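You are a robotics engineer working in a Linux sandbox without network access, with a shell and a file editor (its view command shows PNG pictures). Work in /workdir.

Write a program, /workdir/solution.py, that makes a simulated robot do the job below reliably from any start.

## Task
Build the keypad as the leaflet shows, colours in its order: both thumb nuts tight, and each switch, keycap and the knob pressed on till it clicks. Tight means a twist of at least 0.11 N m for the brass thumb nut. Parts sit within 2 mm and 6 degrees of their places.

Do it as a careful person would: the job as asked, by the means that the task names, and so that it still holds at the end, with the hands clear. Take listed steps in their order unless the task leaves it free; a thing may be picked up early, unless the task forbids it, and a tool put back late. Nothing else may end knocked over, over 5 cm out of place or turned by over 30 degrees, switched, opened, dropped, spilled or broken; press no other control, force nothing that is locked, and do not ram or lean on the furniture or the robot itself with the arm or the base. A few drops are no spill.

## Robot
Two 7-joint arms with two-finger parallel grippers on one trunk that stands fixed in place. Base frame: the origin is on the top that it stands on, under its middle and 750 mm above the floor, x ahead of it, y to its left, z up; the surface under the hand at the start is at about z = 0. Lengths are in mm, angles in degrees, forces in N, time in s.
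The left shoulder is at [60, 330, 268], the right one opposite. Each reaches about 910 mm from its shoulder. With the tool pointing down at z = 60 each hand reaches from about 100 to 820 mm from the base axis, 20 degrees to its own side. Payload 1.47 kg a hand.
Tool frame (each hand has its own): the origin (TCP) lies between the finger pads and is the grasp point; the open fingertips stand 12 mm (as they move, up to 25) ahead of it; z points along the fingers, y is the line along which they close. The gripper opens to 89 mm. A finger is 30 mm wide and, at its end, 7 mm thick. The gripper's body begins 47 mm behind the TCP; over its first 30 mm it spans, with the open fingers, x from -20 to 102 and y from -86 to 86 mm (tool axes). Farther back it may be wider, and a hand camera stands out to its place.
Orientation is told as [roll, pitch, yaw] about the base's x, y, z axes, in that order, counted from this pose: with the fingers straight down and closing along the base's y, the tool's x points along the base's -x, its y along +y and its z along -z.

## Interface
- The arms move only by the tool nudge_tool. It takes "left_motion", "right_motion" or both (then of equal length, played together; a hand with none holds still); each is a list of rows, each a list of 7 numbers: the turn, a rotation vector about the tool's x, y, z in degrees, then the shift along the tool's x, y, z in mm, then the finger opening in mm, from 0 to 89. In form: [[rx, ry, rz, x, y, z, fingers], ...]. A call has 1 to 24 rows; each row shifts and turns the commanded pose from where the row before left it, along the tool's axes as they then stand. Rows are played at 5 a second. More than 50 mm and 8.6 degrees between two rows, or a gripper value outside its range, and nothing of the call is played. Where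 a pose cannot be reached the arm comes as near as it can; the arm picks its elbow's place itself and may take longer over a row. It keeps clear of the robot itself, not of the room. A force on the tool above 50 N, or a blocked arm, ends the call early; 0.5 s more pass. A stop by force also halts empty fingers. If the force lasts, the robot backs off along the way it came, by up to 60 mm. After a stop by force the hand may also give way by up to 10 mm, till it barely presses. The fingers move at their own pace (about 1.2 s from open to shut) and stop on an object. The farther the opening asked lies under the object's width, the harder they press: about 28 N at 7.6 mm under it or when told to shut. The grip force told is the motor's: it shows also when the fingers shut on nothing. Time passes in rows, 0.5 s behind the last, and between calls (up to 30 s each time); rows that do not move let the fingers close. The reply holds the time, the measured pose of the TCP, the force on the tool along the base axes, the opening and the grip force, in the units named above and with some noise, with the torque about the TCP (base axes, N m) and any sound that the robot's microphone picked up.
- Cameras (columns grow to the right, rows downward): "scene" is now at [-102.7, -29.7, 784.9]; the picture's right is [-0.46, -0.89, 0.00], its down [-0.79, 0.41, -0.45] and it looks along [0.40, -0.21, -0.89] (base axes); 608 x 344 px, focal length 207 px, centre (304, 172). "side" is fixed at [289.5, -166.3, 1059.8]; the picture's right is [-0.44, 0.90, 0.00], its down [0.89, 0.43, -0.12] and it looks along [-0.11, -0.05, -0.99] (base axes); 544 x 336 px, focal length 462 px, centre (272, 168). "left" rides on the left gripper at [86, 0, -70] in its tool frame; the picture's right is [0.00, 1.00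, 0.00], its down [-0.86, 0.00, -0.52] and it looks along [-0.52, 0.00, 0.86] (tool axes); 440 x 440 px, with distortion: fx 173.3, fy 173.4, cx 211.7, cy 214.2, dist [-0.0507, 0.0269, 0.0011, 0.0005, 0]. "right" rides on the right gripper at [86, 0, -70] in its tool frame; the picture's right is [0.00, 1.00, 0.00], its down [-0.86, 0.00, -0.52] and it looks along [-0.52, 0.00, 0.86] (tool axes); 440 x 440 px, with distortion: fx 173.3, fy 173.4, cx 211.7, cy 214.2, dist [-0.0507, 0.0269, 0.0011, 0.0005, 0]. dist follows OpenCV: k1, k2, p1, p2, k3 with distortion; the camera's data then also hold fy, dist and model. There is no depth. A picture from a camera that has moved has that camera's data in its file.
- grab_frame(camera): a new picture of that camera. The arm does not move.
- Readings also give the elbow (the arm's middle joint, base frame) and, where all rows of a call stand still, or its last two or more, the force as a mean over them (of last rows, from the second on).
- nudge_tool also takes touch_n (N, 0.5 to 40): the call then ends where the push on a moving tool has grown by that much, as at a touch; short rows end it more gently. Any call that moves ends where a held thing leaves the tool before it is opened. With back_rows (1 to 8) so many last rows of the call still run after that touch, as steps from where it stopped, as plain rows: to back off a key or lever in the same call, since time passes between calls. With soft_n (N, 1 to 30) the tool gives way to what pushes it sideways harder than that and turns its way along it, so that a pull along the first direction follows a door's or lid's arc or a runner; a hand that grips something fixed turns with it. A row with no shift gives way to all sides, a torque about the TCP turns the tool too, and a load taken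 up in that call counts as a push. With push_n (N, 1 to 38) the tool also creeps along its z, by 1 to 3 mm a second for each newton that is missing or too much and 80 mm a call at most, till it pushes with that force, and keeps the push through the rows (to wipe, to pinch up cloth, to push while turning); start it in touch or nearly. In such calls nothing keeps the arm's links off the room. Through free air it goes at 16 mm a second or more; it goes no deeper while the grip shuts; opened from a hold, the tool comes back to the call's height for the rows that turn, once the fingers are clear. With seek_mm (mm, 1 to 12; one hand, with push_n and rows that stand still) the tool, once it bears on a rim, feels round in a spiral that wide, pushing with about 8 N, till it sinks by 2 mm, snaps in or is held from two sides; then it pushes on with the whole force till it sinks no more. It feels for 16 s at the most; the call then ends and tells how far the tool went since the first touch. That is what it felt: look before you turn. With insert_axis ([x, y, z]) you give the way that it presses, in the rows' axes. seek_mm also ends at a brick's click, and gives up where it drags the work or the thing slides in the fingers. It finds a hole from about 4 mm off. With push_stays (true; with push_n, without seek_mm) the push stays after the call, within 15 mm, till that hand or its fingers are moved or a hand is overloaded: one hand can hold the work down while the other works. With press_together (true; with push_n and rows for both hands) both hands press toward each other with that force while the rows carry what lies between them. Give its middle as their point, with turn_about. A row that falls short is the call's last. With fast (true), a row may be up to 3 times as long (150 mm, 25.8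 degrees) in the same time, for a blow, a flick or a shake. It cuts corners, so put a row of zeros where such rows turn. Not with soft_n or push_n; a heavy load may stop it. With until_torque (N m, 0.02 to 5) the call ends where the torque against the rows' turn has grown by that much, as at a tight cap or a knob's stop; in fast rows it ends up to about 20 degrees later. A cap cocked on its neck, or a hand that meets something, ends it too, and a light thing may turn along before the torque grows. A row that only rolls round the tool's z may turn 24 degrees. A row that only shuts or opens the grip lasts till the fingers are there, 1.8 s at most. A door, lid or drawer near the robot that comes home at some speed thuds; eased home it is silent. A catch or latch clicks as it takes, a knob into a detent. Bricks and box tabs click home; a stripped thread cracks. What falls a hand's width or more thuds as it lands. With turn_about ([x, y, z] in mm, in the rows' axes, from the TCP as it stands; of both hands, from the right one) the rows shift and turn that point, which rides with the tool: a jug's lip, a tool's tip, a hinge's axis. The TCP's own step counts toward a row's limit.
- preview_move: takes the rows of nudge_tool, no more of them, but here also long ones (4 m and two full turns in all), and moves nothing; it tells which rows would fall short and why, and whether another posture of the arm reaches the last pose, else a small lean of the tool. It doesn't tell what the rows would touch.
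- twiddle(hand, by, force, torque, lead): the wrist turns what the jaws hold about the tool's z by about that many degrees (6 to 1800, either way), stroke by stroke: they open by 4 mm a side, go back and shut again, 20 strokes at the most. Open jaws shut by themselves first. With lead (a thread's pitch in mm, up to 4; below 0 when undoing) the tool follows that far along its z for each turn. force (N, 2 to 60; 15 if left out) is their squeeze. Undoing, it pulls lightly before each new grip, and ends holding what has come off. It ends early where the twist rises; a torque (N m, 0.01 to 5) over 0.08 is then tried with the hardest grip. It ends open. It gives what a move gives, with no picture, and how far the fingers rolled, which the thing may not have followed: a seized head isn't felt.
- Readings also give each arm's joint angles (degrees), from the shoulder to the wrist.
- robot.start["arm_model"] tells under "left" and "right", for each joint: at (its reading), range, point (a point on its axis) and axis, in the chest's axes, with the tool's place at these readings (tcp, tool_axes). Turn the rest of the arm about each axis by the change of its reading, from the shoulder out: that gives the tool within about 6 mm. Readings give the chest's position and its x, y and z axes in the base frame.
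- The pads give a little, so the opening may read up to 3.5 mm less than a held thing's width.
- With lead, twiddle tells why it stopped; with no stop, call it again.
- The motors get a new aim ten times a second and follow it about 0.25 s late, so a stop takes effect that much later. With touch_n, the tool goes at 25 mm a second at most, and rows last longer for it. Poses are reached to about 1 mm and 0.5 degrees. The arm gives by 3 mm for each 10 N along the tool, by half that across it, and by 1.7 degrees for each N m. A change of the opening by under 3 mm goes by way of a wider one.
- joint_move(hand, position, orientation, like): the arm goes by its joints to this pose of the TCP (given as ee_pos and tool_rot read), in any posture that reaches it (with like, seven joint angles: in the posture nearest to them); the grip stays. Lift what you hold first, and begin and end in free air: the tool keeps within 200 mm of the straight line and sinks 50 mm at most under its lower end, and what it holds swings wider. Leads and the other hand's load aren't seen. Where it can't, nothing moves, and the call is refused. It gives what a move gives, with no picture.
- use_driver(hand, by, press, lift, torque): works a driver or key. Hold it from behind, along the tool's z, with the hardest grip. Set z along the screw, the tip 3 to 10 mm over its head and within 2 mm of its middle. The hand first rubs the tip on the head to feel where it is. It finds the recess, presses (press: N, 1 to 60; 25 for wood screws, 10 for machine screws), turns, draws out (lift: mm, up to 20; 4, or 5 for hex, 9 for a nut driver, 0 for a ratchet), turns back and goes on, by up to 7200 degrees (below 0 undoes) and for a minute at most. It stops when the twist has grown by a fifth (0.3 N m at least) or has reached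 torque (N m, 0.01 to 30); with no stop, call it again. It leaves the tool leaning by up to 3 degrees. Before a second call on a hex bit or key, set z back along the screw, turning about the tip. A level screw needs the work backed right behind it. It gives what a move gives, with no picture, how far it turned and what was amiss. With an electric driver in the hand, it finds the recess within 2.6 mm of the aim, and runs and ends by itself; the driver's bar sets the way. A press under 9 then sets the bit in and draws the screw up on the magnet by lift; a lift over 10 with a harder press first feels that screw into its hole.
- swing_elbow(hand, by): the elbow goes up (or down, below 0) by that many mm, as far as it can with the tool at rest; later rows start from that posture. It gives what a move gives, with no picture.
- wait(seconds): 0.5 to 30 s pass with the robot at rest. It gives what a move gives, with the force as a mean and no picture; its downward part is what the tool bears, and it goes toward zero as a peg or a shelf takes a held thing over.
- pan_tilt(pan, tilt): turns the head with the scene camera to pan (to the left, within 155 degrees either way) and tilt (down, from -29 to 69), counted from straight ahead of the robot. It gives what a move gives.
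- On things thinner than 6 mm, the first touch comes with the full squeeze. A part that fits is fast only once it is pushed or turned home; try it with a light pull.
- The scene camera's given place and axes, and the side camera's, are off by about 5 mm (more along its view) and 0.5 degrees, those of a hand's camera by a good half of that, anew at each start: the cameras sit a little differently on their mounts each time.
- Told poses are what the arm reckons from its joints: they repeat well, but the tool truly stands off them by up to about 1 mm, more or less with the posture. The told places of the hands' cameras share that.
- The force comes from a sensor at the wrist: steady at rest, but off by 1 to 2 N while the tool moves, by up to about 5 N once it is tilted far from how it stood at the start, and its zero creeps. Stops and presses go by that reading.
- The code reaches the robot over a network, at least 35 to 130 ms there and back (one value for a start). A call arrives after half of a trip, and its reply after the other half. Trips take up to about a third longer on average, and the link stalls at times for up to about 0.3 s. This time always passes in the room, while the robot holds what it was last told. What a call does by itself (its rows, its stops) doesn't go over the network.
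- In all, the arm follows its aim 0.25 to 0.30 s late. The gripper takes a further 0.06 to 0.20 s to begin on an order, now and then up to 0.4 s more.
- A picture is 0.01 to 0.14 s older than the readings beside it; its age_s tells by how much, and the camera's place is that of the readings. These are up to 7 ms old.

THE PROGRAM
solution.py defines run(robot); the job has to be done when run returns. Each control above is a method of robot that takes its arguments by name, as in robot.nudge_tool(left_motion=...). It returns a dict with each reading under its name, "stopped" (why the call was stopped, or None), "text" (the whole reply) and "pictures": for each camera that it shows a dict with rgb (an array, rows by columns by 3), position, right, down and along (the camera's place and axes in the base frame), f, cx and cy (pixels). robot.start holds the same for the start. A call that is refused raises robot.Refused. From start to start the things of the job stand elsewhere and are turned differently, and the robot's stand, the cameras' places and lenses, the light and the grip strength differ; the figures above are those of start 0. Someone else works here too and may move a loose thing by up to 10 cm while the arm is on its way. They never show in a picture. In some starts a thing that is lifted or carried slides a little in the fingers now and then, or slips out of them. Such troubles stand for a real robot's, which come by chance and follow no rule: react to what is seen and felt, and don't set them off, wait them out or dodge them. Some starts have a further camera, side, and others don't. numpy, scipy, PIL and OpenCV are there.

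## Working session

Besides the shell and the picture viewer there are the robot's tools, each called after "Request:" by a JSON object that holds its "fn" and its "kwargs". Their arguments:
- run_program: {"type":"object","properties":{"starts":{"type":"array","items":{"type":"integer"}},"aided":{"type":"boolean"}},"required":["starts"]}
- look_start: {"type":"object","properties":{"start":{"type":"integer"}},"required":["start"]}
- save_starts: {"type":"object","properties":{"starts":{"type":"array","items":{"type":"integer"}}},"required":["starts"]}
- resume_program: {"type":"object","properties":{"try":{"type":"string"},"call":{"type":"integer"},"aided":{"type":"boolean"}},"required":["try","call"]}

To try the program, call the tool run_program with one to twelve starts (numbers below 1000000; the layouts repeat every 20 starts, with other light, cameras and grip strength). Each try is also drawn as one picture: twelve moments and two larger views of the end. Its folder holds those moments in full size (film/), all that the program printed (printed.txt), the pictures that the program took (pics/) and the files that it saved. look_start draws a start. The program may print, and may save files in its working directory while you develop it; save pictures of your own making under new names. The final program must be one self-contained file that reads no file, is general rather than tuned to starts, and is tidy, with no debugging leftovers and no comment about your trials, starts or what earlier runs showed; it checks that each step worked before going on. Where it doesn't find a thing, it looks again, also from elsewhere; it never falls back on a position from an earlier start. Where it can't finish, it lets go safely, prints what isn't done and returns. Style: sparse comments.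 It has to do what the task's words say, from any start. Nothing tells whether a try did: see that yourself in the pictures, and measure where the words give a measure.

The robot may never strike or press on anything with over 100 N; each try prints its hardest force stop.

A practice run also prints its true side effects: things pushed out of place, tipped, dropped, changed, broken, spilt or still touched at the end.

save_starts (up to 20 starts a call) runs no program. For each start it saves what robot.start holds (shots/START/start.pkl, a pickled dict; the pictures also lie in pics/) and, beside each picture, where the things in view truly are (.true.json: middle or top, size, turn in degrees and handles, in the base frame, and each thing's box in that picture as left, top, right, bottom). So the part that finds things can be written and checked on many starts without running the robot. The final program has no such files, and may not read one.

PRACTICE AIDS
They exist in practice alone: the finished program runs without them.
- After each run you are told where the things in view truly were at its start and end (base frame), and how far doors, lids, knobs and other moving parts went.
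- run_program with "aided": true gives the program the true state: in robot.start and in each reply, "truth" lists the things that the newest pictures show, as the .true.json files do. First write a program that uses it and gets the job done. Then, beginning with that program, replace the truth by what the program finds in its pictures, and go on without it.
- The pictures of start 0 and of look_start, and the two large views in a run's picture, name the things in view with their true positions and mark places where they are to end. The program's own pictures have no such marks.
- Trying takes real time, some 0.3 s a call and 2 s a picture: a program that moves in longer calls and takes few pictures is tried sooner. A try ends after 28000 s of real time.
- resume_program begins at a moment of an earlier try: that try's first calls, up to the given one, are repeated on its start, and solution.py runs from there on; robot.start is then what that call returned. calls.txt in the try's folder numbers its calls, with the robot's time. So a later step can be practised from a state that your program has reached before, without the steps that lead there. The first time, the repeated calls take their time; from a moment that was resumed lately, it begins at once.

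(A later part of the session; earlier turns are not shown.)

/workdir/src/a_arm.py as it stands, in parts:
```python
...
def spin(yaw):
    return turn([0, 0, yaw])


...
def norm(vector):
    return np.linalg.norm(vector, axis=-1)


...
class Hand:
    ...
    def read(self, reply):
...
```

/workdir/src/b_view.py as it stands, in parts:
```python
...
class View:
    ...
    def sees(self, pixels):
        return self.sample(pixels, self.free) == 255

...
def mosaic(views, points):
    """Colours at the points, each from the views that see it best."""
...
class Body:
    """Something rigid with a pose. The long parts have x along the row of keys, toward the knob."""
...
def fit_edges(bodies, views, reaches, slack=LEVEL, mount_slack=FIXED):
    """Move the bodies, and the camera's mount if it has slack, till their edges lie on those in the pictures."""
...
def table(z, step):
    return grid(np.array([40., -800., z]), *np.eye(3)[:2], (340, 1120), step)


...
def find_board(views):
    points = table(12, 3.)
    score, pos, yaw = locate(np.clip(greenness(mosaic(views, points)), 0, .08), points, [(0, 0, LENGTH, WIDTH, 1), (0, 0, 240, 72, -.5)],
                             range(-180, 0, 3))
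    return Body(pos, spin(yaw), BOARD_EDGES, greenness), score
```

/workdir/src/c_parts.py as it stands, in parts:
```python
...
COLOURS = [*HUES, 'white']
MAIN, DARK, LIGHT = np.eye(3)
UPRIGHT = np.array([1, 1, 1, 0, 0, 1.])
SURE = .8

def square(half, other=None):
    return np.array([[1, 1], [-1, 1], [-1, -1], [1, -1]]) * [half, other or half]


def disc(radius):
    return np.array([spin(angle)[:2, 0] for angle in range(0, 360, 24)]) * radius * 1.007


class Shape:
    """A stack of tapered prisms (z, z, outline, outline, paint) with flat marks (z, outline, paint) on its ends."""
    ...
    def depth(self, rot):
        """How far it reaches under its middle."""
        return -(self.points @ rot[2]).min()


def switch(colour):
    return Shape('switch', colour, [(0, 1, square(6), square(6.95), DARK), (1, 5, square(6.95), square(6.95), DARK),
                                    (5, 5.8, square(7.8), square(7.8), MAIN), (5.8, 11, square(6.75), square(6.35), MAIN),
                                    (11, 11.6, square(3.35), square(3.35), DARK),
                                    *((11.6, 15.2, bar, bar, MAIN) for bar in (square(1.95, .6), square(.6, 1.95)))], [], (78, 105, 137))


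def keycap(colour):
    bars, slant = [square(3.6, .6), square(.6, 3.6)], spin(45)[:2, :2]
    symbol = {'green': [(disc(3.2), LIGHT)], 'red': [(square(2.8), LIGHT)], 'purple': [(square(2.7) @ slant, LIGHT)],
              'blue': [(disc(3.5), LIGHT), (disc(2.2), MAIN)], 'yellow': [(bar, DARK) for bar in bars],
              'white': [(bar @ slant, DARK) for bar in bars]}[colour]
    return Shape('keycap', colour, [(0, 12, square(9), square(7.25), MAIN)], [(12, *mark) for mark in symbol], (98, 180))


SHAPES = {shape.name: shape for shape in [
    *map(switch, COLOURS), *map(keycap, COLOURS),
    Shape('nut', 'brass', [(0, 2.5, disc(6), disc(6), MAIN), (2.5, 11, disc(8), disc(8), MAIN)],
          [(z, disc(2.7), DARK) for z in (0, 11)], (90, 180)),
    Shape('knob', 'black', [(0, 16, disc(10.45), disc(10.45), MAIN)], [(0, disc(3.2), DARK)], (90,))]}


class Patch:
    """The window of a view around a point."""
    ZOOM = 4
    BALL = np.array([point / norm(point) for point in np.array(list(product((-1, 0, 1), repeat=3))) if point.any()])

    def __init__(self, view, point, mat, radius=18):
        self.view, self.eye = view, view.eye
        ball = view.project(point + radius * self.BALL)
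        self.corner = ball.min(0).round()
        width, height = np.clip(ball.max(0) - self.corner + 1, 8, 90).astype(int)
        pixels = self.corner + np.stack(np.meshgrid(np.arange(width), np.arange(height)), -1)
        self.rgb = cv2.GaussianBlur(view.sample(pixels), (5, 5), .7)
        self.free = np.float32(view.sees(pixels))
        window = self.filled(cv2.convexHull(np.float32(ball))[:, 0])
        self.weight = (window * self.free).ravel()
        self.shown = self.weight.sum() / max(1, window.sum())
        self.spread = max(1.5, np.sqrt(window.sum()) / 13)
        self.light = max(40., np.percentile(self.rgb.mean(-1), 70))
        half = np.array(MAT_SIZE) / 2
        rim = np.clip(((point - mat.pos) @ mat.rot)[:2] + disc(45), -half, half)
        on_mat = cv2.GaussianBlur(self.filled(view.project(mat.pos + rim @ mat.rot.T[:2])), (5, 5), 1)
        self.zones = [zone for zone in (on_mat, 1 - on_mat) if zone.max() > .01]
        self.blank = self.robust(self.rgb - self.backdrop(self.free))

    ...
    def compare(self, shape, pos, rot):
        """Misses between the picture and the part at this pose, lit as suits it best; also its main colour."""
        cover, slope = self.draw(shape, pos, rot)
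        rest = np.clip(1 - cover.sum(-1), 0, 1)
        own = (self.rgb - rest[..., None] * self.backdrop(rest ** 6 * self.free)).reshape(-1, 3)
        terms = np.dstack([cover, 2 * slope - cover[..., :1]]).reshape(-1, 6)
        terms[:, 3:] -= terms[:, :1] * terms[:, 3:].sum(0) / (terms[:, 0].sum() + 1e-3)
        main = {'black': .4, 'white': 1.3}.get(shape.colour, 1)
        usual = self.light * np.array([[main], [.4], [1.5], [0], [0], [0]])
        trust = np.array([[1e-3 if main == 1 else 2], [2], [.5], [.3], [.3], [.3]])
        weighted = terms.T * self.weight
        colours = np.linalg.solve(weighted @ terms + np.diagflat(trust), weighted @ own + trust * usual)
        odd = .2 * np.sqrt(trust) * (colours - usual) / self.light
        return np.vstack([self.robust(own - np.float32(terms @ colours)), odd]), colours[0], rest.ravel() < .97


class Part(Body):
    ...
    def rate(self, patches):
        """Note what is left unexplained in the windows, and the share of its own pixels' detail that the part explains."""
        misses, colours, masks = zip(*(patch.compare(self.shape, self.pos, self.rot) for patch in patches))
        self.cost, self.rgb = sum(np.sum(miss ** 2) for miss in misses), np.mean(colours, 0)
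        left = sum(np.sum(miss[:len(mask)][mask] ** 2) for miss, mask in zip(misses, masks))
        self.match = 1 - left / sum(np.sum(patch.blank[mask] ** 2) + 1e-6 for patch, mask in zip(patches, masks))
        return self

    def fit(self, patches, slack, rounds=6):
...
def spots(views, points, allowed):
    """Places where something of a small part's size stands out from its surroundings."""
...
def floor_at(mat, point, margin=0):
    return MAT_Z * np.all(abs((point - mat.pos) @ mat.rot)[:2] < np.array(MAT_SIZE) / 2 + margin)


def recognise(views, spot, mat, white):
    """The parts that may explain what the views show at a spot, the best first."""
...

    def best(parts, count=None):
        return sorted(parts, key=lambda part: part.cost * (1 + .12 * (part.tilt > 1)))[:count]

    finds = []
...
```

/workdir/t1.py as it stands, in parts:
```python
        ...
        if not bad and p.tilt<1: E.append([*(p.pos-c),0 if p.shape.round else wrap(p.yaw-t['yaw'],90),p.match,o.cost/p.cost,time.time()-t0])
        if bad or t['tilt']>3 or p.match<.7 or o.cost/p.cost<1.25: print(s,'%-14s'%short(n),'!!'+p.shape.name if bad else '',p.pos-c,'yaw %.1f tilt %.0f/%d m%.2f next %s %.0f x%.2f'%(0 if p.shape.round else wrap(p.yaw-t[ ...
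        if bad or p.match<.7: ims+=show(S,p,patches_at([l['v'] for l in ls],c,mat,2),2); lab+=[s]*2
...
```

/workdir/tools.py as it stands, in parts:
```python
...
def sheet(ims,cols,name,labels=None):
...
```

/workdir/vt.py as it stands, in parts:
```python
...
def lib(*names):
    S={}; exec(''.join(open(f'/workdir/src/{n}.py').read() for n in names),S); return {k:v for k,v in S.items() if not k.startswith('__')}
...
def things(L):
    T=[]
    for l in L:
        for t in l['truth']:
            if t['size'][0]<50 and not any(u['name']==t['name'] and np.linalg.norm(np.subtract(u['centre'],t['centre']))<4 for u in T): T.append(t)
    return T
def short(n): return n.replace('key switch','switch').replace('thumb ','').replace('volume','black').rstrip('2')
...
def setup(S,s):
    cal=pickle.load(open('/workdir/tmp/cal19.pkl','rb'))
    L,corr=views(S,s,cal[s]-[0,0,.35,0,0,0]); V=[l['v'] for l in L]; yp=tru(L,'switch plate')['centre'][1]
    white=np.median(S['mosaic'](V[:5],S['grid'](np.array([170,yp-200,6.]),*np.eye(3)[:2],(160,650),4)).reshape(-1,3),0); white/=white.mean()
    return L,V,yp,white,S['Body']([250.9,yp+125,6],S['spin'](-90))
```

View /workdir/tmp/a.png

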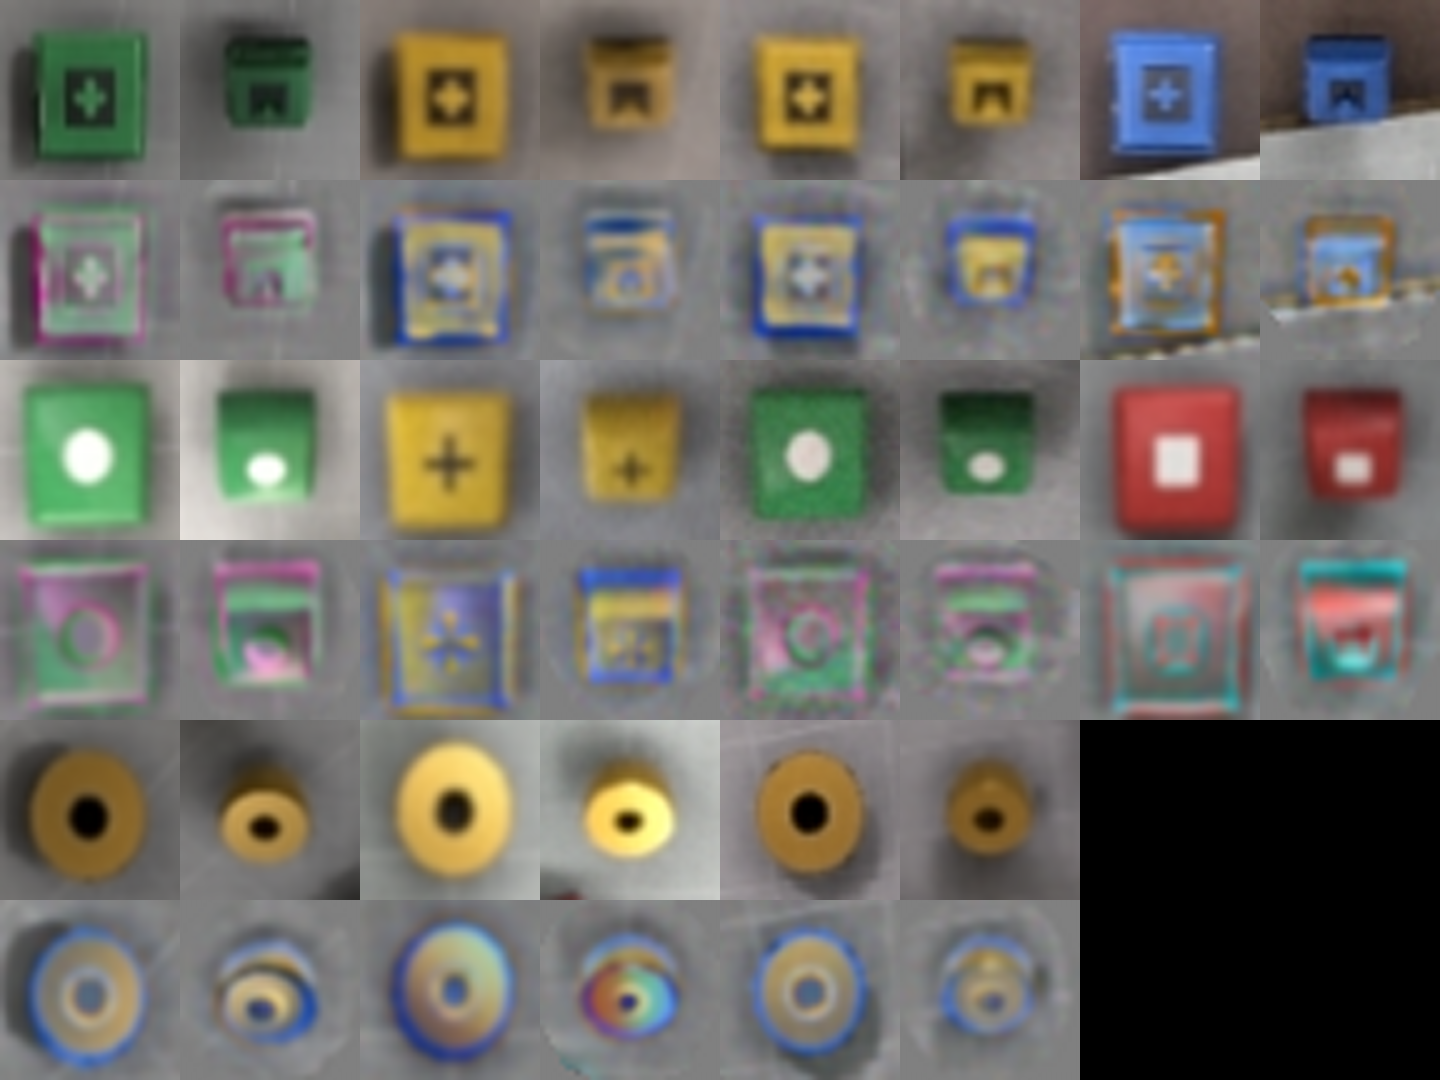

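```bash
cd /workdir && python3 - <<'E'
s=open('src/c_parts.py').read()
s=s.replace('''        terms = np.dstack([cover, 2 * slope - cover[..., :1]]).reshape(-1, 6)
''','''        terms = np.dstack([cover, 2 * slope - cover[..., :1], cover[..., :1] * self.ramp]).reshape(-1, 8)
''')
s=s.replace("[[main], [.4], [1.5], [0], [0], [0]]","[[main], [.4], [1.5], *[[0]] * 5]").replace("[2], [.5], [.3], [.3], [.3]])","[2], [.5], *[[.3]] * 3, [1], [1]])")
s=s.replace("        self.free = np.float32(view.sees(pixels))\n","        self.ramp = np.float32(3 * (pixels - self.corner) / [width, height])\n        self.free = np.float32(view.sees(pixels))\n")
open('src/c_parts.py','w').write(s)
E
cat > t3.py <<'E'
exec(open('t2.py').read().split("if __name__")[0])
import sys
def sw(c,b,f,h0,h1,d,sl,sw_,z1,z2,z3): return Shape('switch',c,[(0,1,square(b-.95),square(b),DARK),(1,z1,square(b),square(b),DARK),(z1,z1+.8,square(f),square(f),MAIN),(z1+.8,z2,square(h0),square(h1),MAIN),(z2,z2+.6,square(d),square(d),DARK),*((z2+.6,z3,bar,bar,MAIN) for bar in (square(sl,sw_),square(sw_,sl)))],[],())
def cp(c,a,b,t,z,bl,bw,g,r,p,o,i):
    bars, slant = [square(bl, bw), square(bw, bl)], spin(45)[:2, :2]
    symbol = {'green': [(disc(g), LIGHT)], 'red': [(square(r), LIGHT)], 'purple': [(square(p) @ slant, LIGHT)],'blue': [(disc(o), LIGHT), (disc(i), MAIN)], 'yellow': [(bar, DARK) for bar in bars],'white': [(bar @ slant, DARK) for bar in bars]}[c]
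    return Shape('keycap', c, [(0,z,square(a),square(b),MAIN),(z,12,square(b),square(t),MAIN)], [(12, *m) for m in symbol], ())
def nt(c,a,b,z,h): return Shape('nut', 'brass', [(0, z, disc(a), disc(a), MAIN), (z, 11, disc(b), disc(b), MAIN)],[(z, disc(h), DARK) for z in (0, 11)], ())
for kind,f,x in (('switch',sw,[6.95,7.8,6.75,6.35,3.35,1.95,.6,5,11,15.2]),('keycap',cp,[9,7.6,7,10,3.6,.6,3.2,2.8,2.7,3.5,2.2]),('nut',nt,[6,8,2.5,2.7])):
    if kind not in sys.argv: continue
    DD=[d for d in D if d[1].shape.kind==kind]; x=np.array(x,float)
    def cost(x):
        t=[]
        for s,p,P in DD:
            old=p.shape.height; p.shape=f(p.shape.colour,*x); p.pos=p.pos+[0,0,(p.shape.height-old)/2]; t.append(np.log(p.rate(P).cost))
        return np.mean(t)
    c=cost(x); print(kind,c,np.mean([d[1].match for d in DD]))
    for st in (.3,.3,.15,.15,.1):
        for i in range(len(x)):
            for sg in (1,-1):
                y=x.copy(); y[i]+=sg*st; c2=cost(y)
                if c2<c: x,c=y,c2; break
        cost(x)
        for s,p,P in DD: p.fit(P,LEVEL,2)
        c=cost(x)
    print(x,c,np.mean([d[1].match for d in DD]))
E
export OMP_NUM_THREADS=1 OPENBLAS_NUM_THREADS=1; python3 t3.py switch nut > tmp/o1 2>&1 & python3 t3.py keycap > tmp/o2 2>&1; wait; cat tmp/o1 tmp/o2
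```

```text
switch 1.8655781232718422 0.598739576938546
[ 6.8   7.35  7.75  6.5   3.35  2.1   0.6   5.5  10.7  15.25] 1.4770388564065164 0.7752765514959606
nut 1.8535283056451752 0.6973129854568858
[5.4  7.55 3.5  2.55] 1.4863843262246388 0.8436871277730837
keycap 1.6687283266240234 0.7196808733990014
[ 9.    8.2   6.8  10.3   3.75  0.45  3.05  2.8   2.7   3.5   2.05] 1.5721747523304452 0.7563472228542224
```

```bash
cd /workdir && python3 - <<'E'
s=open('src/c_parts.py').read()
a=s.index("def switch("); b=s.index("class Patch")
s=s[:a]+'''def switch(colour):
    stem = [(11.3, 15.2, bar, bar, MAIN) for bar in (square(2.1, .6), square(.6, 2.1))]
    return Shape('switch', colour, [(0, 1, square(5.9), square(6.8), DARK), (1, 5.4, square(6.8), square(6.8), DARK),
                                    (5.4, 6.2, square(7.5), square(7.5), MAIN), (6.2, 10.7, square(7.5), square(6.5), MAIN),
                                    (10.7, 11.3, square(3.35), square(3.35), DARK), *stem], [], (78, 105, 137))


def keycap(colour):
    bars, slant = [square(3.75, .45), square(.45, 3.75)], spin(45)[:2, :2]
    symbol = {'green': [(disc(3.05), LIGHT)], 'red': [(square(2.8), LIGHT)], 'purple': [(square(2.7) @ slant, LIGHT)],
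              'blue': [(disc(3.5), LIGHT), (disc(2.05), MAIN)], 'yellow': [(bar, DARK) for bar in bars],
              'white': [(bar @ slant, DARK) for bar in bars]}[colour]
    return Shape('keycap', colour, [(0, 10.3, square(9), square(8.2), MAIN), (10.3, 12, square(8.2), square(6.8), MAIN)],
                 [(12, *mark) for mark in symbol], (95, 180))


SHAPES = {shape.name: shape for shape in [
    *map(switch, COLOURS), *map(keycap, COLOURS),
    Shape('nut', 'brass', [(0, 3, disc(5.6), disc(5.6), MAIN), (3, 11, disc(7.6), disc(7.6), MAIN)],
          [(z, disc(2.55), DARK) for z in (0, 11)], (90, 180)),
    Shape('knob', 'black', [(0, 16, disc(10.3), disc(10.3), MAIN)], [(0, disc(3.2), DARK)], (90,))]}


'''+s[b:]
s=s.replace("SURE = .8","SURE = .7")
open('src/c_parts.py','w').write(s)
E
sed -i 's/p.match<.7/p.match<.62/g; s/cost<1.25/cost<1.5/' t1.py
export OMP_NUM_THREADS=1 OPENBLAS_NUM_THREADS=1; python3 t1.py a 22 23 24 25 26 > tmp/o1 2>&1 & python3 t1.py b 27 29 30 35 38 > tmp/o2 2>&1; wait; cat tmp/o1 tmp/o2
```

```text
23 blue switch     [-0.33  1.16 -0.29] yaw 8.7 tilt 100/105 m0.64 next keycap 103 x2.26
24 brass nut       [-0.2  -0.31 -0.67] yaw 0.0 tilt 0/0 m0.86 next nut 175 x1.13
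24 blue switch    !!blue switch [-0.32 -0.35 -1.27] yaw -3.2 tilt 127/137 m0.66 next switch 25 x1.74
25 brass nut       [-0.64 -0.19  0.61] yaw 0.0 tilt 86/90 m0.37 next nut 0 x1.41
25 white keycap    [ 0.04 -0.63  0.  ] yaw 0.4 tilt 0/0 m0.74 next switch 0 x1.50
26 white switch   !!white switch [ 0.78 -1.36  1.53] yaw 3.7 tilt 102/105 m0.67 next keycap 117 x1.91
27 [-0.11  0.06 -0.05  0.23  0.78  2.66  0.71] [0.25 0.37 0.54 0.3  0.06 0.9  0.8 ] [-0.79 -0.63 -0.88 -0.28  0.67  1.13  0.2 ]
27 brass nut       [-0.08 -0.02 -0.3 ] yaw 0.0 tilt 44/43 m0.74 next nut 0 x2.01
29 brass nut       [-0.12  0.11 -0.53] yaw 0.0 tilt 0/0 m0.85 next nut 179 x1.16
30 blue switch     [-0.39 -1.46  0.81] yaw -0.3 tilt 0/0 m0.76 next keycap 0 x1.36
35 green keycap    [-0.37 -0.66  1.13] yaw -0.2 tilt 22/24 m0.81 next keycap 0 x2.20
35 yellow keycap   [-0.75 -1.03  1.21] yaw 1.2 tilt 19/23 m0.60 next switch 0 x1.74
38 green keycap    [-0.55 -0.    0.35] yaw 2.6 tilt 22/24 m0.80 next keycap 0 x2.13
25 [-0.06 -0.18  0.02  0.11  0.79  2.73  0.54] [0.33 0.47 0.51 0.4  0.05 1.05 0.81] [-1.19 -1.46 -1.11 -0.6   0.64  1.16  0.13]
```

```bash
cd /workdir && python3 - <<'E'
s=open('src/c_parts.py').read()
s=s.replace('''    def best(parts, count=None):
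        return sorted(parts, key=lambda part: part.cost * (1 + .12 * (part.tilt > 1)))[:count]
''','''    def doubt(part):
        foot = part.pos[2] - part.shape.depth(part.rot)
        hover = min(abs(foot - floor_at(mat, part.pos, margin)) for margin in (-6, 4))
        return part.cost * (1 + .08 * (part.tilt > 1) + .1 * np.clip(hover - 1.2, 0, 2))

    def best(parts, count=None):
        return sorted(parts, key=doubt)[:count]
''')
open('src/c_parts.py','w').write(s)
E
cat > t3.py <<'E'
from vt import *
import sys
cv2.setNumThreads(1)
S=lib('a_arm','b_view','c_parts'); globals().update(S)
ims=[]
for s in map(int,sys.argv[2:]):
    L,V,yp,white,mat=setup(S,s); V=V[:5]; T=things(L[:5]); t0=time.time()
    board,_=find_board(V); fit_edges([board],V,(12,8,5,3,2),FREE)
    pts=table(11,1.); ok=(pts[...,0]<338)&(norm(pts[...,:2]-[60,-330])>72)&(norm(pts[...,:2])>55)
    for b,size in ((Body([293,yp+125,0],spin(-90)),(113,34)),(Body([199,yp,0],spin(-90)),(110,26)),(board,(108,24))):
        ok&=~np.all(abs((pts-b.pos)@spin(b.yaw))[...,:2]<size,-1)
    ok&=mosaic(V,pts).sum(-1)>0
    P,con=spots(V,pts,ok); out=[]; im=np.ascontiguousarray(np.uint8(mosaic(V,pts)*(.6+.4*ok[...,None]))); good=[]
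    for q in P:
        cv2.circle(im,(int(q[1]+800),int(q[0]-40)),14,(255,0,255),1)
        F=recognise(V,q,mat,white)
        if not F: continue
        p=F[0]; t=min(T,key=lambda t:norm(p.pos[:2]-t['centre'][:2])); d=norm(p.pos-t['centre'])
        if d<8: t['hit']=1
        if d<3 and p.shape.name==short(t['name']) and abs(p.tilt-t['tilt'])<12: good.append(p.match)
        elif d<8 or p.match>.3: out.append('%s %s t%.0f m%.2f%s'%(p.shape.name,p.pos.round(),p.tilt,p.match,' TRUE %s t%d'%(t['name'],t['tilt']) if d<8 else ''))
    print(s,len(P),'%.0fs'%(time.time()-t0),len(good),np.sort(good)[:3],'missed',[(t['name'],t['centre']) for t in T if 'hit' not in t]); print('    '+'\n    '.join(out))
    ims.append(im)
sheet(ims,1,sys.argv[1])
E
export OMP_NUM_THREADS=1 OPENBLAS_NUM_THREADS=1; python3 t3.py a 22 23 24 25 26 > tmp/o1 2>&1 & python3 t3.py b 27 29 30 35 38 > tmp/o2 2>&1; wait; cat tmp/o1 tmp/o2
```

```text
22 72 99s 13 [0.58 0.71 0.71] missed [('white key switch', [110.0, -114.0, 8.0])]
    white switch [ 285. -524.   10.] t28 m0.57
    white switch [ 252. -524.   10.] t26 m0.64
    black knob [ 222. -693.   10.] t23 m0.48
    black knob [ 326. -505.   15.] t0 m0.71
    white keycap [ 216. -622.    9.] t93 m0.76
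    yellow switch [ 197. -100.   16.] t76 m0.39
    white keycap [ 221. -545.   11.] t98 m0.54
    black knob [322. -62.  13.] t50 m0.43
    black knob [ 179. -504.   13.] t100 m0.45
    white keycap [ 262. -751.    9.] t164 m0.84
    white switch [ 330. -230.   14.] t128 m0.45
    white switch [ 239. -605.   11.] t39 m0.34
    white switch [ 330. -207.   13.] t128 m0.47
    white switch [ 329. -181.   14.] t128 m0.44
    white switch [206. 135.  16.] t0 m0.31
    white switch [ 330. -269.   14.] t128 m0.43
    white keycap [166. -68.  15.] t27 m0.36
    white switch [ 294. -749.    7.] t142 m0.77
    white switch [ 329. -349.   14.] t127 m0.55
    white switch [ 330. -376.   13.] t129 m0.57
    white keycap [ 328. -311.   16.] t37 m0.55
    white switch [ 326. -408.   18.] t128 m0.57
    white keycap [ 328. -439.   16.] t33 m0.38
    white switch [ 328. -461.   16.] t129 m0.67
    white switch [329. 202.   7.] t130 m0.42
    white keycap [ 131. -314.    2.] t30 m0.59
    red keycap [247. 227.  10.] t57 m0.57
    white keycap [ 226. -299.   15.] t92 m0.69
    red switch [273. 220.   7.] t127 m0.45
    black knob [ 229. -232.   16.] t90 m0.59
    white keycap [ 165. -238.    9.] t103 m0.66
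    white keycap [ 204. -751.    9.] t95 m0.67
    white keycap [ 254. -137.   16.] t76 m0.63
    white switch [ 327. -711.    7.] t138 m0.73
    white keycap [ 305. -715.    9.] t154 m0.82
    white keycap [ 323. -771.    8.] t90 m0.67
    white keycap [ 233. -758.    2.] t140 m0.65
    black knob [ 197. -425.   18.] t87 m0.66
    white keycap [ 164. -459.    9.] t95 m0.46
23 75 109s 13 [0.51 0.6  0.65] missed []
    black knob [ 304. -496.   14.] t0 m0.71
    red switch [300. 113.   9.] t0 m0.78 TRUE red key switch t0
    black knob [ 221. -693.   12.] t23 m0.48
    white keycap [ 216. -627.   15.] t92 m0.71
    white keycap [ 220. -546.   10.] t96 m0.55
    white switch [175.  58.  15.] t132 m0.33
    white keycap [ 175. -501.   15.] t78 m0.67
    white switch [ 234. -630.    8.] t31 m0.38
    white keycap [ 262. -752.   10.] t161 m0.87
    white keycap [ 237. -606.   11.] t43 m0.46
    yellow switch [ 330. -123.   14.] t0 m0.31
    yellow switch [ 331. -229.   13.] t128 m0.46
    yellow switch [ 330. -188.   13.] t128 m0.43
    white switch [ 295. -752.    7.] t139 m0.75
    white switch [ 330. -357.   13.] t125 m0.55
    white switch [ 330. -319.   14.] t127 m0.65
    white switch [ 327. -398.   18.] t127 m0.64
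    white keycap [ 227. -225.   14.] t88 m0.72
    white keycap [ 132. -314.    3.] t27 m0.53
    white keycap [ 227. -300.   14.] t87 m0.77
    white switch [318. 207.   6.] t133 m0.47
    red keycap [246. 230.  11.] t56 m0.62
    white switch [292. 215.   8.] t127 m0.51
    red switch [271. 221.   9.] t131 m0.42
    white keycap [ 163. -351.   10.] t104 m0.70
    white keycap [ 227. -369.   14.] t88 m0.79
    white switch [ 206. -752.    9.] t148 m0.56
    white keycap [237. 147.   9.] t100 m0.76
    white keycap [ 227. -389.   13.] t89 m0.79
    white switch [ 158. -333.   10.] t70 m0.49
    black knob [ 326. -720.   13.] t99 m0.67
    white switch [ 169. -306.   15.] t83 m0.32
    black knob [ 275. -717.   12.] t114 m0.79
    black knob [ 304. -721.   10.] t90 m0.65
    white keycap [ 238. -757.    6.] t165 m0.56
24 83 128s 13 [0.34 0.4  0.45] missed []
    white keycap [ 274. -624.   11.] t27 m0.54
    black knob [ 284. -588.   14.] t0 m0.64
    white keycap [ 244. -625.    8.] t178 m0.52
    white keycap [ 216. -728.   15.] t91 m0.80
    blue switch [266.  64.   7.] t38 m0.52 TRUE blue key switch t137
    white switch [254. 247.   7.] t74 m0.42
    brass nut [ 200. -200.   15.] t94 m0.32
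    white switch [ 236. -784.    8.] t0 m0.33
    white keycap [ 216. -757.   12.] t90 m0.83
    white keycap [226.  42.   8.] t97 m0.49
    white switch [ 175. -607.   13.] t122 m0.75
    black knob [ 321. -162.   12.] t56 m0.41
    white switch [ 238. -712.    9.] t24 m0.56
    white switch [ 329. -231.   14.] t126 m0.53
    white switch [ 329. -276.   14.] t0 m0.38
    white switch [ 330. -367.   13.] t127 m0.47
    white switch [ 327. -404.   16.] t127 m0.57
    white switch [ 337. -494.   15.] t132 m0.58
    white keycap [ 134. -308.   11.] t105 m0.35
    white switch [ 328. -449.   15.] t128 m0.55
    white keycap [142. -88.   8.] t89 m0.31
    white keycap [ 226. -398.   15.] t95 m0.67
    white keycap [ 226. -354.   14.] t94 m0.70
    white keycap [ 226. -334.   15.] t94 m0.67
    white keycap [283. 124.  11.] t102 m0.53
    white keycap [163. -42.   9.] t100 m0.48
    white keycap [319. -41.  17.] t58 m0.73
    white switch [262. 127.   8.] t78 m0.47
    red switch [248. 140.   8.] t78 m0.59
    white keycap [ 162. -525.    8.] t102 m0.51
    white keycap [ 227. -489.   13.] t87 m0.79
    white keycap [ 164. -436.   10.] t27 m0.48
    white keycap [ 255. -378.    8.] t105 m0.34
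    white keycap [ 208. -522.   13.] t110 m0.55
    white keycap [194.  76.  10.] t92 m0.46
    white keycap [ 163. -566.   15.] t102 m0.73
    white keycap [ 227. -465.   14.] t87 m0.80
    white keycap [ 197. -296.   13.] t174 m0.44
    white keycap [ 256. -200.   15.] t72 m0.57
25 80 110s 12 [0.61 0.62 0.69] missed []
    white keycap [ 268. -625.   11.] t24 m0.48
    white keycap [ 308. -626.    7.] t165 m0.50
    black knob [ 257. -592.   13.] t0 m0.80
    blue keycap [ 312. -439.    7.] t0 m0.71 TRUE blue keycap t0
    brass nut [248.  54.   6.] t82 m0.32 TRUE brass thumb nut t90
    white keycap [ 178. -238.   15.] t107 m0.57
    white keycap [ 216. -728.   16.] t89 m0.73
    white switch [259. 244.  10.] t69 m0.39
    white switch [ 236. -785.    8.] t0 m0.33
    brass nut [266. 287.   9.] t100 m0.33
    white keycap [175.  42.  16.] t98 m0.51
    black knob [ 179. -608.   15.] t89 m0.63
    white switch [ 237. -711.   11.] t25 m0.53
    white switch [ 329. -312.   15.] t127 m0.49
    white switch [ 331. -228.   13.] t128 m0.49
    white switch [ 331. -338.   12.] t127 m0.42
    yellow switch [ 207. -113.    9.] t62 m0.40
    white switch [ 329. -281.   16.] t128 m0.44
    white switch [ 329. -377.   15.] t127 m0.51
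    white switch [ 329. -520.   15.] t128 m0.63
    white switch [ 327. -444.   18.] t127 m0.59
    black knob [212.  55.  14.] t72 m0.52
    white keycap [ 227. -337.   14.] t94 m0.68
    white keycap [321. 111.   5.] t105 m0.51
    white keycap [ 226. -408.   15.] t93 m0.66
    black knob [ 249. -220.   16.] t89 m0.35
    black knob [258. 122.   6.] t66 m0.56
    white keycap [ 162. -516.   10.] t103 m0.60
    white switch [281. 125.   9.] t75 m0.33
    white switch [ 331. -111.   10.] t125 m0.56
    white keycap [ 165. -435.   10.] t28 m0.54
    white keycap [144. -37.   5.] t0 m0.64
    white keycap [ 226. -486.   15.] t87 m0.78
    white keycap [ 227. -461.   15.] t87 m0.80
    white keycap [ 162. -462.    9.] t102 m0.64
    white keycap [ 197. -524.   13.] t179 m0.51
    white keycap [ 196. -296.   14.] t177 m0.60
26 73 89s 11 [0.57 0.61 0.65] missed []
    black knob [ 240. -698.   23.] t28 m0.46
    white switch [204. 200.   9.] t0 m0.42
    purple keycap [252. -44.   8.] t0 m0.38 TRUE purple keycap t28
    brass nut [262. 192.   8.] t47 m0.49
    yellow keycap [231. 190.  12.] t107 m0.49
    white switch [185. 225.  10.] t30 m0.65
    white switch [175. -64.  14.] t0 m0.75
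    black knob [ 305. -723.   13.] t96 m0.44
    white switch [ 152. -109.    2.] t105 m0.69 TRUE white key switch t105
    white switch [254. 148.   8.] t105 m0.46
    white keycap [ 226. -733.   12.] t48 m0.78
    white keycap [193. 267.  11.] t94 m0.47
    white switch [ 326. -265.   16.] t123 m0.58
    white keycap [ 322. -701.   11.] t73 m0.83
    black knob [ 156. -151.   13.] t101 m0.64
    white switch [ 176. -702.   14.] t0 m0.81
    white keycap [ 304. -661.   17.] t14 m0.75 TRUE white keycap t0
    white switch [ 329. -420.   15.] t127 m0.50
    white switch [ 328. -386.   15.] t126 m0.54
    white switch [ 330. -343.   13.] t126 m0.48
    white switch [ 329. -462.   15.] t127 m0.48
    white switch [ 217. -803.    8.] t0 m0.72
    white switch [ 329. -631.   15.] t128 m0.69
    white switch [ 329. -548.   14.] t128 m0.61
    yellow switch [216. 246.   9.] t40 m0.34
    white switch [ 330. -512.   13.] t128 m0.62
    black knob [318. -65.  12.] t82 m0.65
    white keycap [ 227. -503.   14.] t95 m0.67
    white switch [ 133. -307.   10.] t40 m0.58
    white keycap [ 227. -465.   16.] t88 m0.80
    white keycap [ 226. -442.   17.] t88 m0.82
    red keycap [253.  44.   6.] t98 m0.39
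    white keycap [295. 239.  -2.] t138 m0.51
    white keycap [ 227. -588.   16.] t89 m0.82
    white keycap [ 166. -627.   15.] t94 m0.83
    white keycap [ 161. -401.   12.] t106 m0.56
    white keycap [147.  79.   3.] t87 m0.55
    white keycap [ 163. -542.    9.] t103 m0.84
27 73 126s 13 [0.42 0.56 0.6 ] missed []
    white keycap [ 246. -625.   11.] t26 m0.67
    white keycap [ 275. -626.    7.] t163 m0.62
    white keycap [ 308. -626.    7.] t165 m0.55
    black knob [ 159. -579.   10.] t28 m0.80
    white switch [176.  39.  13.] t78 m0.41
    white keycap [ 216. -730.   11.] t92 m0.78
    white switch [255. 247.   7.] t60 m0.34
    white switch [ 235. -785.    6.] t148 m0.33
    white keycap [215.  42.  15.] t92 m0.46
    white keycap [ 175. -607.   15.] t102 m0.45
    white switch [175. -45.  12.] t0 m0.34
    brass nut [217. 288.   7.] t77 m0.52
    white switch [ 237. -711.   11.] t26 m0.51
    white switch [ 170. -113.   13.] t105 m0.36
    white switch [ 170. -267.   14.] t107 m0.33
    white switch [ 169. -246.   13.] t111 m0.37
    white switch [ 330. -227.   13.] t128 m0.48
    white switch [ 333. -371.    9.] t126 m0.43
    white switch [ 330. -318.   13.] t127 m0.49
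    white switch [ 329. -285.   16.] t127 m0.52
    white switch [ 329. -253.   16.] t128 m0.44
    white keycap [ 309. -130.   11.] t0 m0.40 TRUE white key switch t0
    white switch [ 334. -479.   16.] t124 m0.48
    white switch [ 330. -542.   13.] t128 m0.64
    white switch [ 331. -572.   11.] t128 m0.40
    white switch [ 330. -507.   14.] t128 m0.64
    white keycap [321. 111.   6.] t105 m0.67
    white keycap [322. -25.  15.] t59 m0.34
    white keycap [ 160. -353.    8.] t104 m0.53
    white keycap [ 133. -311.   10.] t54 m0.51
    white keycap [ 226. -411.   14.] t88 m0.79
    white keycap [ 226. -335.   14.] t89 m0.79
    white switch [282. 121.   8.] t78 m0.47
    red switch [250. 138.   8.] t78 m0.44
    white keycap [ 226. -489.   15.] t88 m0.84
    black knob [ 248. -243.   17.] t51 m0.39
    white keycap [ 162. -515.    9.] t104 m0.52
    white keycap [154. 166.  10.] t98 m0.53
29 76 109s 14 [0.53 0.55 0.63] missed []
    white keycap [ 303. -625.   10.] t24 m0.62
    white keycap [ 266. -625.   10.] t22 m0.66
    white keycap [175. -69.  15.] t93 m0.45
    black knob [ 198. -607.   14.] t0 m0.70
    white keycap [ 180. -608.   15.] t95 m0.64
    white keycap [ 216. -731.    9.] t90 m0.66
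    white keycap [221. 286.   8.] t44 m0.42
    white switch [ 236. -786.    8.] t0 m0.37
    black knob [ 151. -144.   11.] t95 m0.52
    white switch [ 330. -230.   14.] t128 m0.49
    white switch [ 330. -335.   13.] t127 m0.42
    white switch [ 237. -742.    2.] t77 m0.50
    white switch [ 238. -713.    9.] t24 m0.49
    white switch [ 329. -307.   15.] t128 m0.45
    white switch [ 328. -276.   17.] t128 m0.45
    white switch [ 165. -253.   15.] t145 m0.54
    white switch [ 330. -463.   13.] t129 m0.61
    white keycap [ 160. -351.    7.] t104 m0.49
    white switch [321. 103.   7.] t105 m0.33
    white keycap [ 226. -399.   13.] t89 m0.76
    white keycap [ 226. -355.   14.] t89 m0.77
    white keycap [ 226. -327.   12.] t89 m0.76
    black knob [255. 123.  11.] t67 m0.67
    white keycap [ 226. -378.   14.] t89 m0.76
    white keycap [ 226. -488.   15.] t88 m0.78
    white keycap [ 162. -404.    9.] t105 m0.39
    white keycap [ 166. -436.   13.] t103 m0.65
    white keycap [ 166. -459.    9.] t104 m0.70
    white switch [ 148. -651.    7.] t137 m0.53
30 74 94s 13 [0.61 0.64 0.67] missed []
    white keycap [ 305. -626.    9.] t161 m0.57
    black knob [ 252. -625.   10.] t89 m0.46
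    black knob [ 281. -625.   10.] t91 m0.37
    white switch [ 163. -587.    9.] t113 m0.40
    blue keycap [ 312. -440.    7.] t0 m0.77 TRUE blue keycap t0
    white switch [259. 243.   8.] t66 m0.41
    white keycap [210. 284.  10.] t32 m0.36
    white keycap [ 216. -728.   12.] t89 m0.73
    white keycap [ 177. -605.   11.] t113 m0.41
    white switch [ 236. -785.    8.] t0 m0.33
    white switch [326.  43.  15.] t123 m0.43
    yellow switch [ 197. -113.   10.] t66 m0.45
    white switch [ 328. -169.   14.] t125 m0.34
    white switch [ 330. -231.   13.] t129 m0.48
    white switch [ 331. -335.   11.] t128 m0.42
    white switch [ 237. -712.   11.] t25 m0.50
    white switch [ 329. -304.   15.] t127 m0.54
    white switch [ 328. -274.   15.] t127 m0.52
    white switch [ 330. -558.   13.] t130 m0.50
    white switch [ 328. -464.   15.] t128 m0.62
    white switch [ 329. -492.   13.] t129 m0.50
    white keycap [316. 112.  10.] t105 m0.66
    white keycap [ 226. -335.   15.] t94 m0.61
    white keycap [ 226. -395.   16.] t92 m0.61
    white keycap [225.  79.   8.] t171 m0.54
    white keycap [ 226. -366.   15.] t93 m0.64
    white keycap [ 226. -414.   16.] t94 m0.64
    black knob [254. 123.  10.] t66 m0.69
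    white switch [284. 120.   7.] t105 m0.36
    white keycap [ 226. -489.   14.] t94 m0.61
    white keycap [ 166. -438.   16.] t25 m0.42
    white keycap [ 201. -298.   14.] t102 m0.54
    white keycap [ 161. -462.    9.] t102 m0.51
    white keycap [ 226. -463.   13.] t86 m0.77
    white switch [ 330. -118.   10.] t125 m0.59
    white keycap [ 163. -260.    9.] t95 m0.40
35 76 103s 11 [0.3  0.64 0.69] missed []
    white keycap [ 297. -525.   11.] t63 m0.60
    black knob [ 314. -485.   14.] t0 m0.68
    white switch [ 253. -528.    9.] t65 m0.65
    yellow keycap [264. 156.   5.] t0 m0.45 TRUE yellow keycap t23
    white keycap [ 218. -691.   10.] t94 m0.60
    white keycap [ 214. -619.    9.] t95 m0.79
    yellow keycap [ 204. -101.   13.] t91 m0.48
    white switch [ 187. -181.   14.] t72 m0.30 TRUE white key switch t0
    white switch [ 215. -660.    8.] t0 m0.72
    white keycap [ 171. -502.    3.] t105 m0.74
    white keycap [ 220. -545.   10.] t97 m0.50
    black knob [320. -63.  17.] t50 m0.53
    white switch [ 329. -218.   14.] t128 m0.52
    white keycap [ 262. -751.    7.] t167 m0.86
    white switch [ 329. -193.   13.] t128 m0.54
    white keycap [150. 141.  12.] t94 m0.47 TRUE red key switch t137
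    white switch [ 237. -604.   11.] t36 m0.35
    white switch [ 329. -169.   14.] t128 m0.52
    white keycap [ 326. -123.   16.] t116 m0.43
    white switch [ 326. -275.   17.] t127 m0.55
    white switch [209. 142.  13.] t111 m0.36
    black knob [320.  17.  16.] t52 m0.32
    white switch [ 328. -301.   14.] t128 m0.67
    white switch [ 329. -435.   14.] t0 m0.31
    white switch [ 293. -750.    7.] t141 m0.78
    white switch [ 169. -429.   12.] t106 m0.68
    red switch [331. 202.   7.] t137 m0.33
    red switch [256. 232.   9.] t132 m0.59
    white switch [ 166. -355.    8.] t84 m0.37
    red switch [298. 213.   8.] t137 m0.44
    white keycap [ 253. -134.   15.] t106 m0.63
    red switch [278. 217.   8.] t127 m0.46
    white keycap [ 328. -780.   10.] t89 m0.66
    white keycap [ 135. -315.    9.] t33 m0.49
    white keycap [ 206. -749.    6.] t0 m0.47
    white keycap [ 165. -243.    9.] t102 m0.70
    black knob [ 228. -234.   17.] t91 m0.53
    white keycap [ 253. -216.   14.] t105 m0.42
    white keycap [ 226. -294.   13.] t89 m0.77
    white switch [ 326. -709.   10.] t134 m0.77
    black knob [ 155. -475.   10.] t92 m0.44
    black knob [ 306. -714.   13.] t111 m0.79
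    white switch [ 236. -755.    8.] t0 m0.59
    white keycap [ 247. -803.    9.] t102 m0.82
    black knob [ 270. -713.   14.] t112 m0.84
    yellow keycap [ 221. -779.   10.] t96 m0.45
    white keycap [163. 102.   8.] t93 m0.61
38 73 97s 14 [0.63 0.66 0.67] missed []
    black knob [ 271. -577.   14.] t0 m0.83
    black knob [ 303. -625.    9.] t90 m0.48
    black knob [ 270. -625.    9.] t90 m0.52
    white keycap [175.  45.  16.] t101 m0.42
    white keycap [ 217. -729.   11.] t90 m0.73
    white keycap [255. 249.   6.] t89 m0.37
    brass nut [216. 289.   7.] t77 m0.56
    white switch [ 236. -785.    8.] t0 m0.33
    white keycap [323.  34.   7.] t68 m0.34
    white switch [ 175. -609.   14.] t0 m0.31
    white switch [175. -80.  15.] t0 m0.61
    white switch [ 329. -230.   14.] t129 m0.52
    white switch [ 330. -335.   13.] t128 m0.39
    white switch [ 329. -168.   12.] t125 m0.37
    white keycap [147. -80.   7.] t0 m0.70
    white switch [ 330. -315.   14.] t128 m0.48
    white keycap [ 237. -710.   10.] t26 m0.32
    white switch [ 329. -282.   14.] t128 m0.46
    white keycap [ 328. -455.   14.] t100 m0.59
    white switch [ 328. -511.   15.] t129 m0.60
    white keycap [287.  54.  11.] t103 m0.66
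    black knob [262.  57.   7.] t91 m0.66
    white switch [ 175. -197.   13.] t0 m0.35
    white switch [321. 103.   7.] t105 m0.35
    black knob [ 319. -107.   18.] t52 m0.63
    white switch [282. 121.   7.] t106 m0.37
    white keycap [ 226. -402.   14.] t88 m0.74
    white keycap [ 226. -352.   14.] t88 m0.73
    white keycap [ 226. -376.   14.] t93 m0.63
    white keycap [ 226. -423.   14.] t87 m0.75
    white keycap [ 227. -491.   15.] t95 m0.63
    white keycap [ 162. -480.   10.] t103 m0.45
    white keycap [ 201. -297.   16.] t24 m0.54
```

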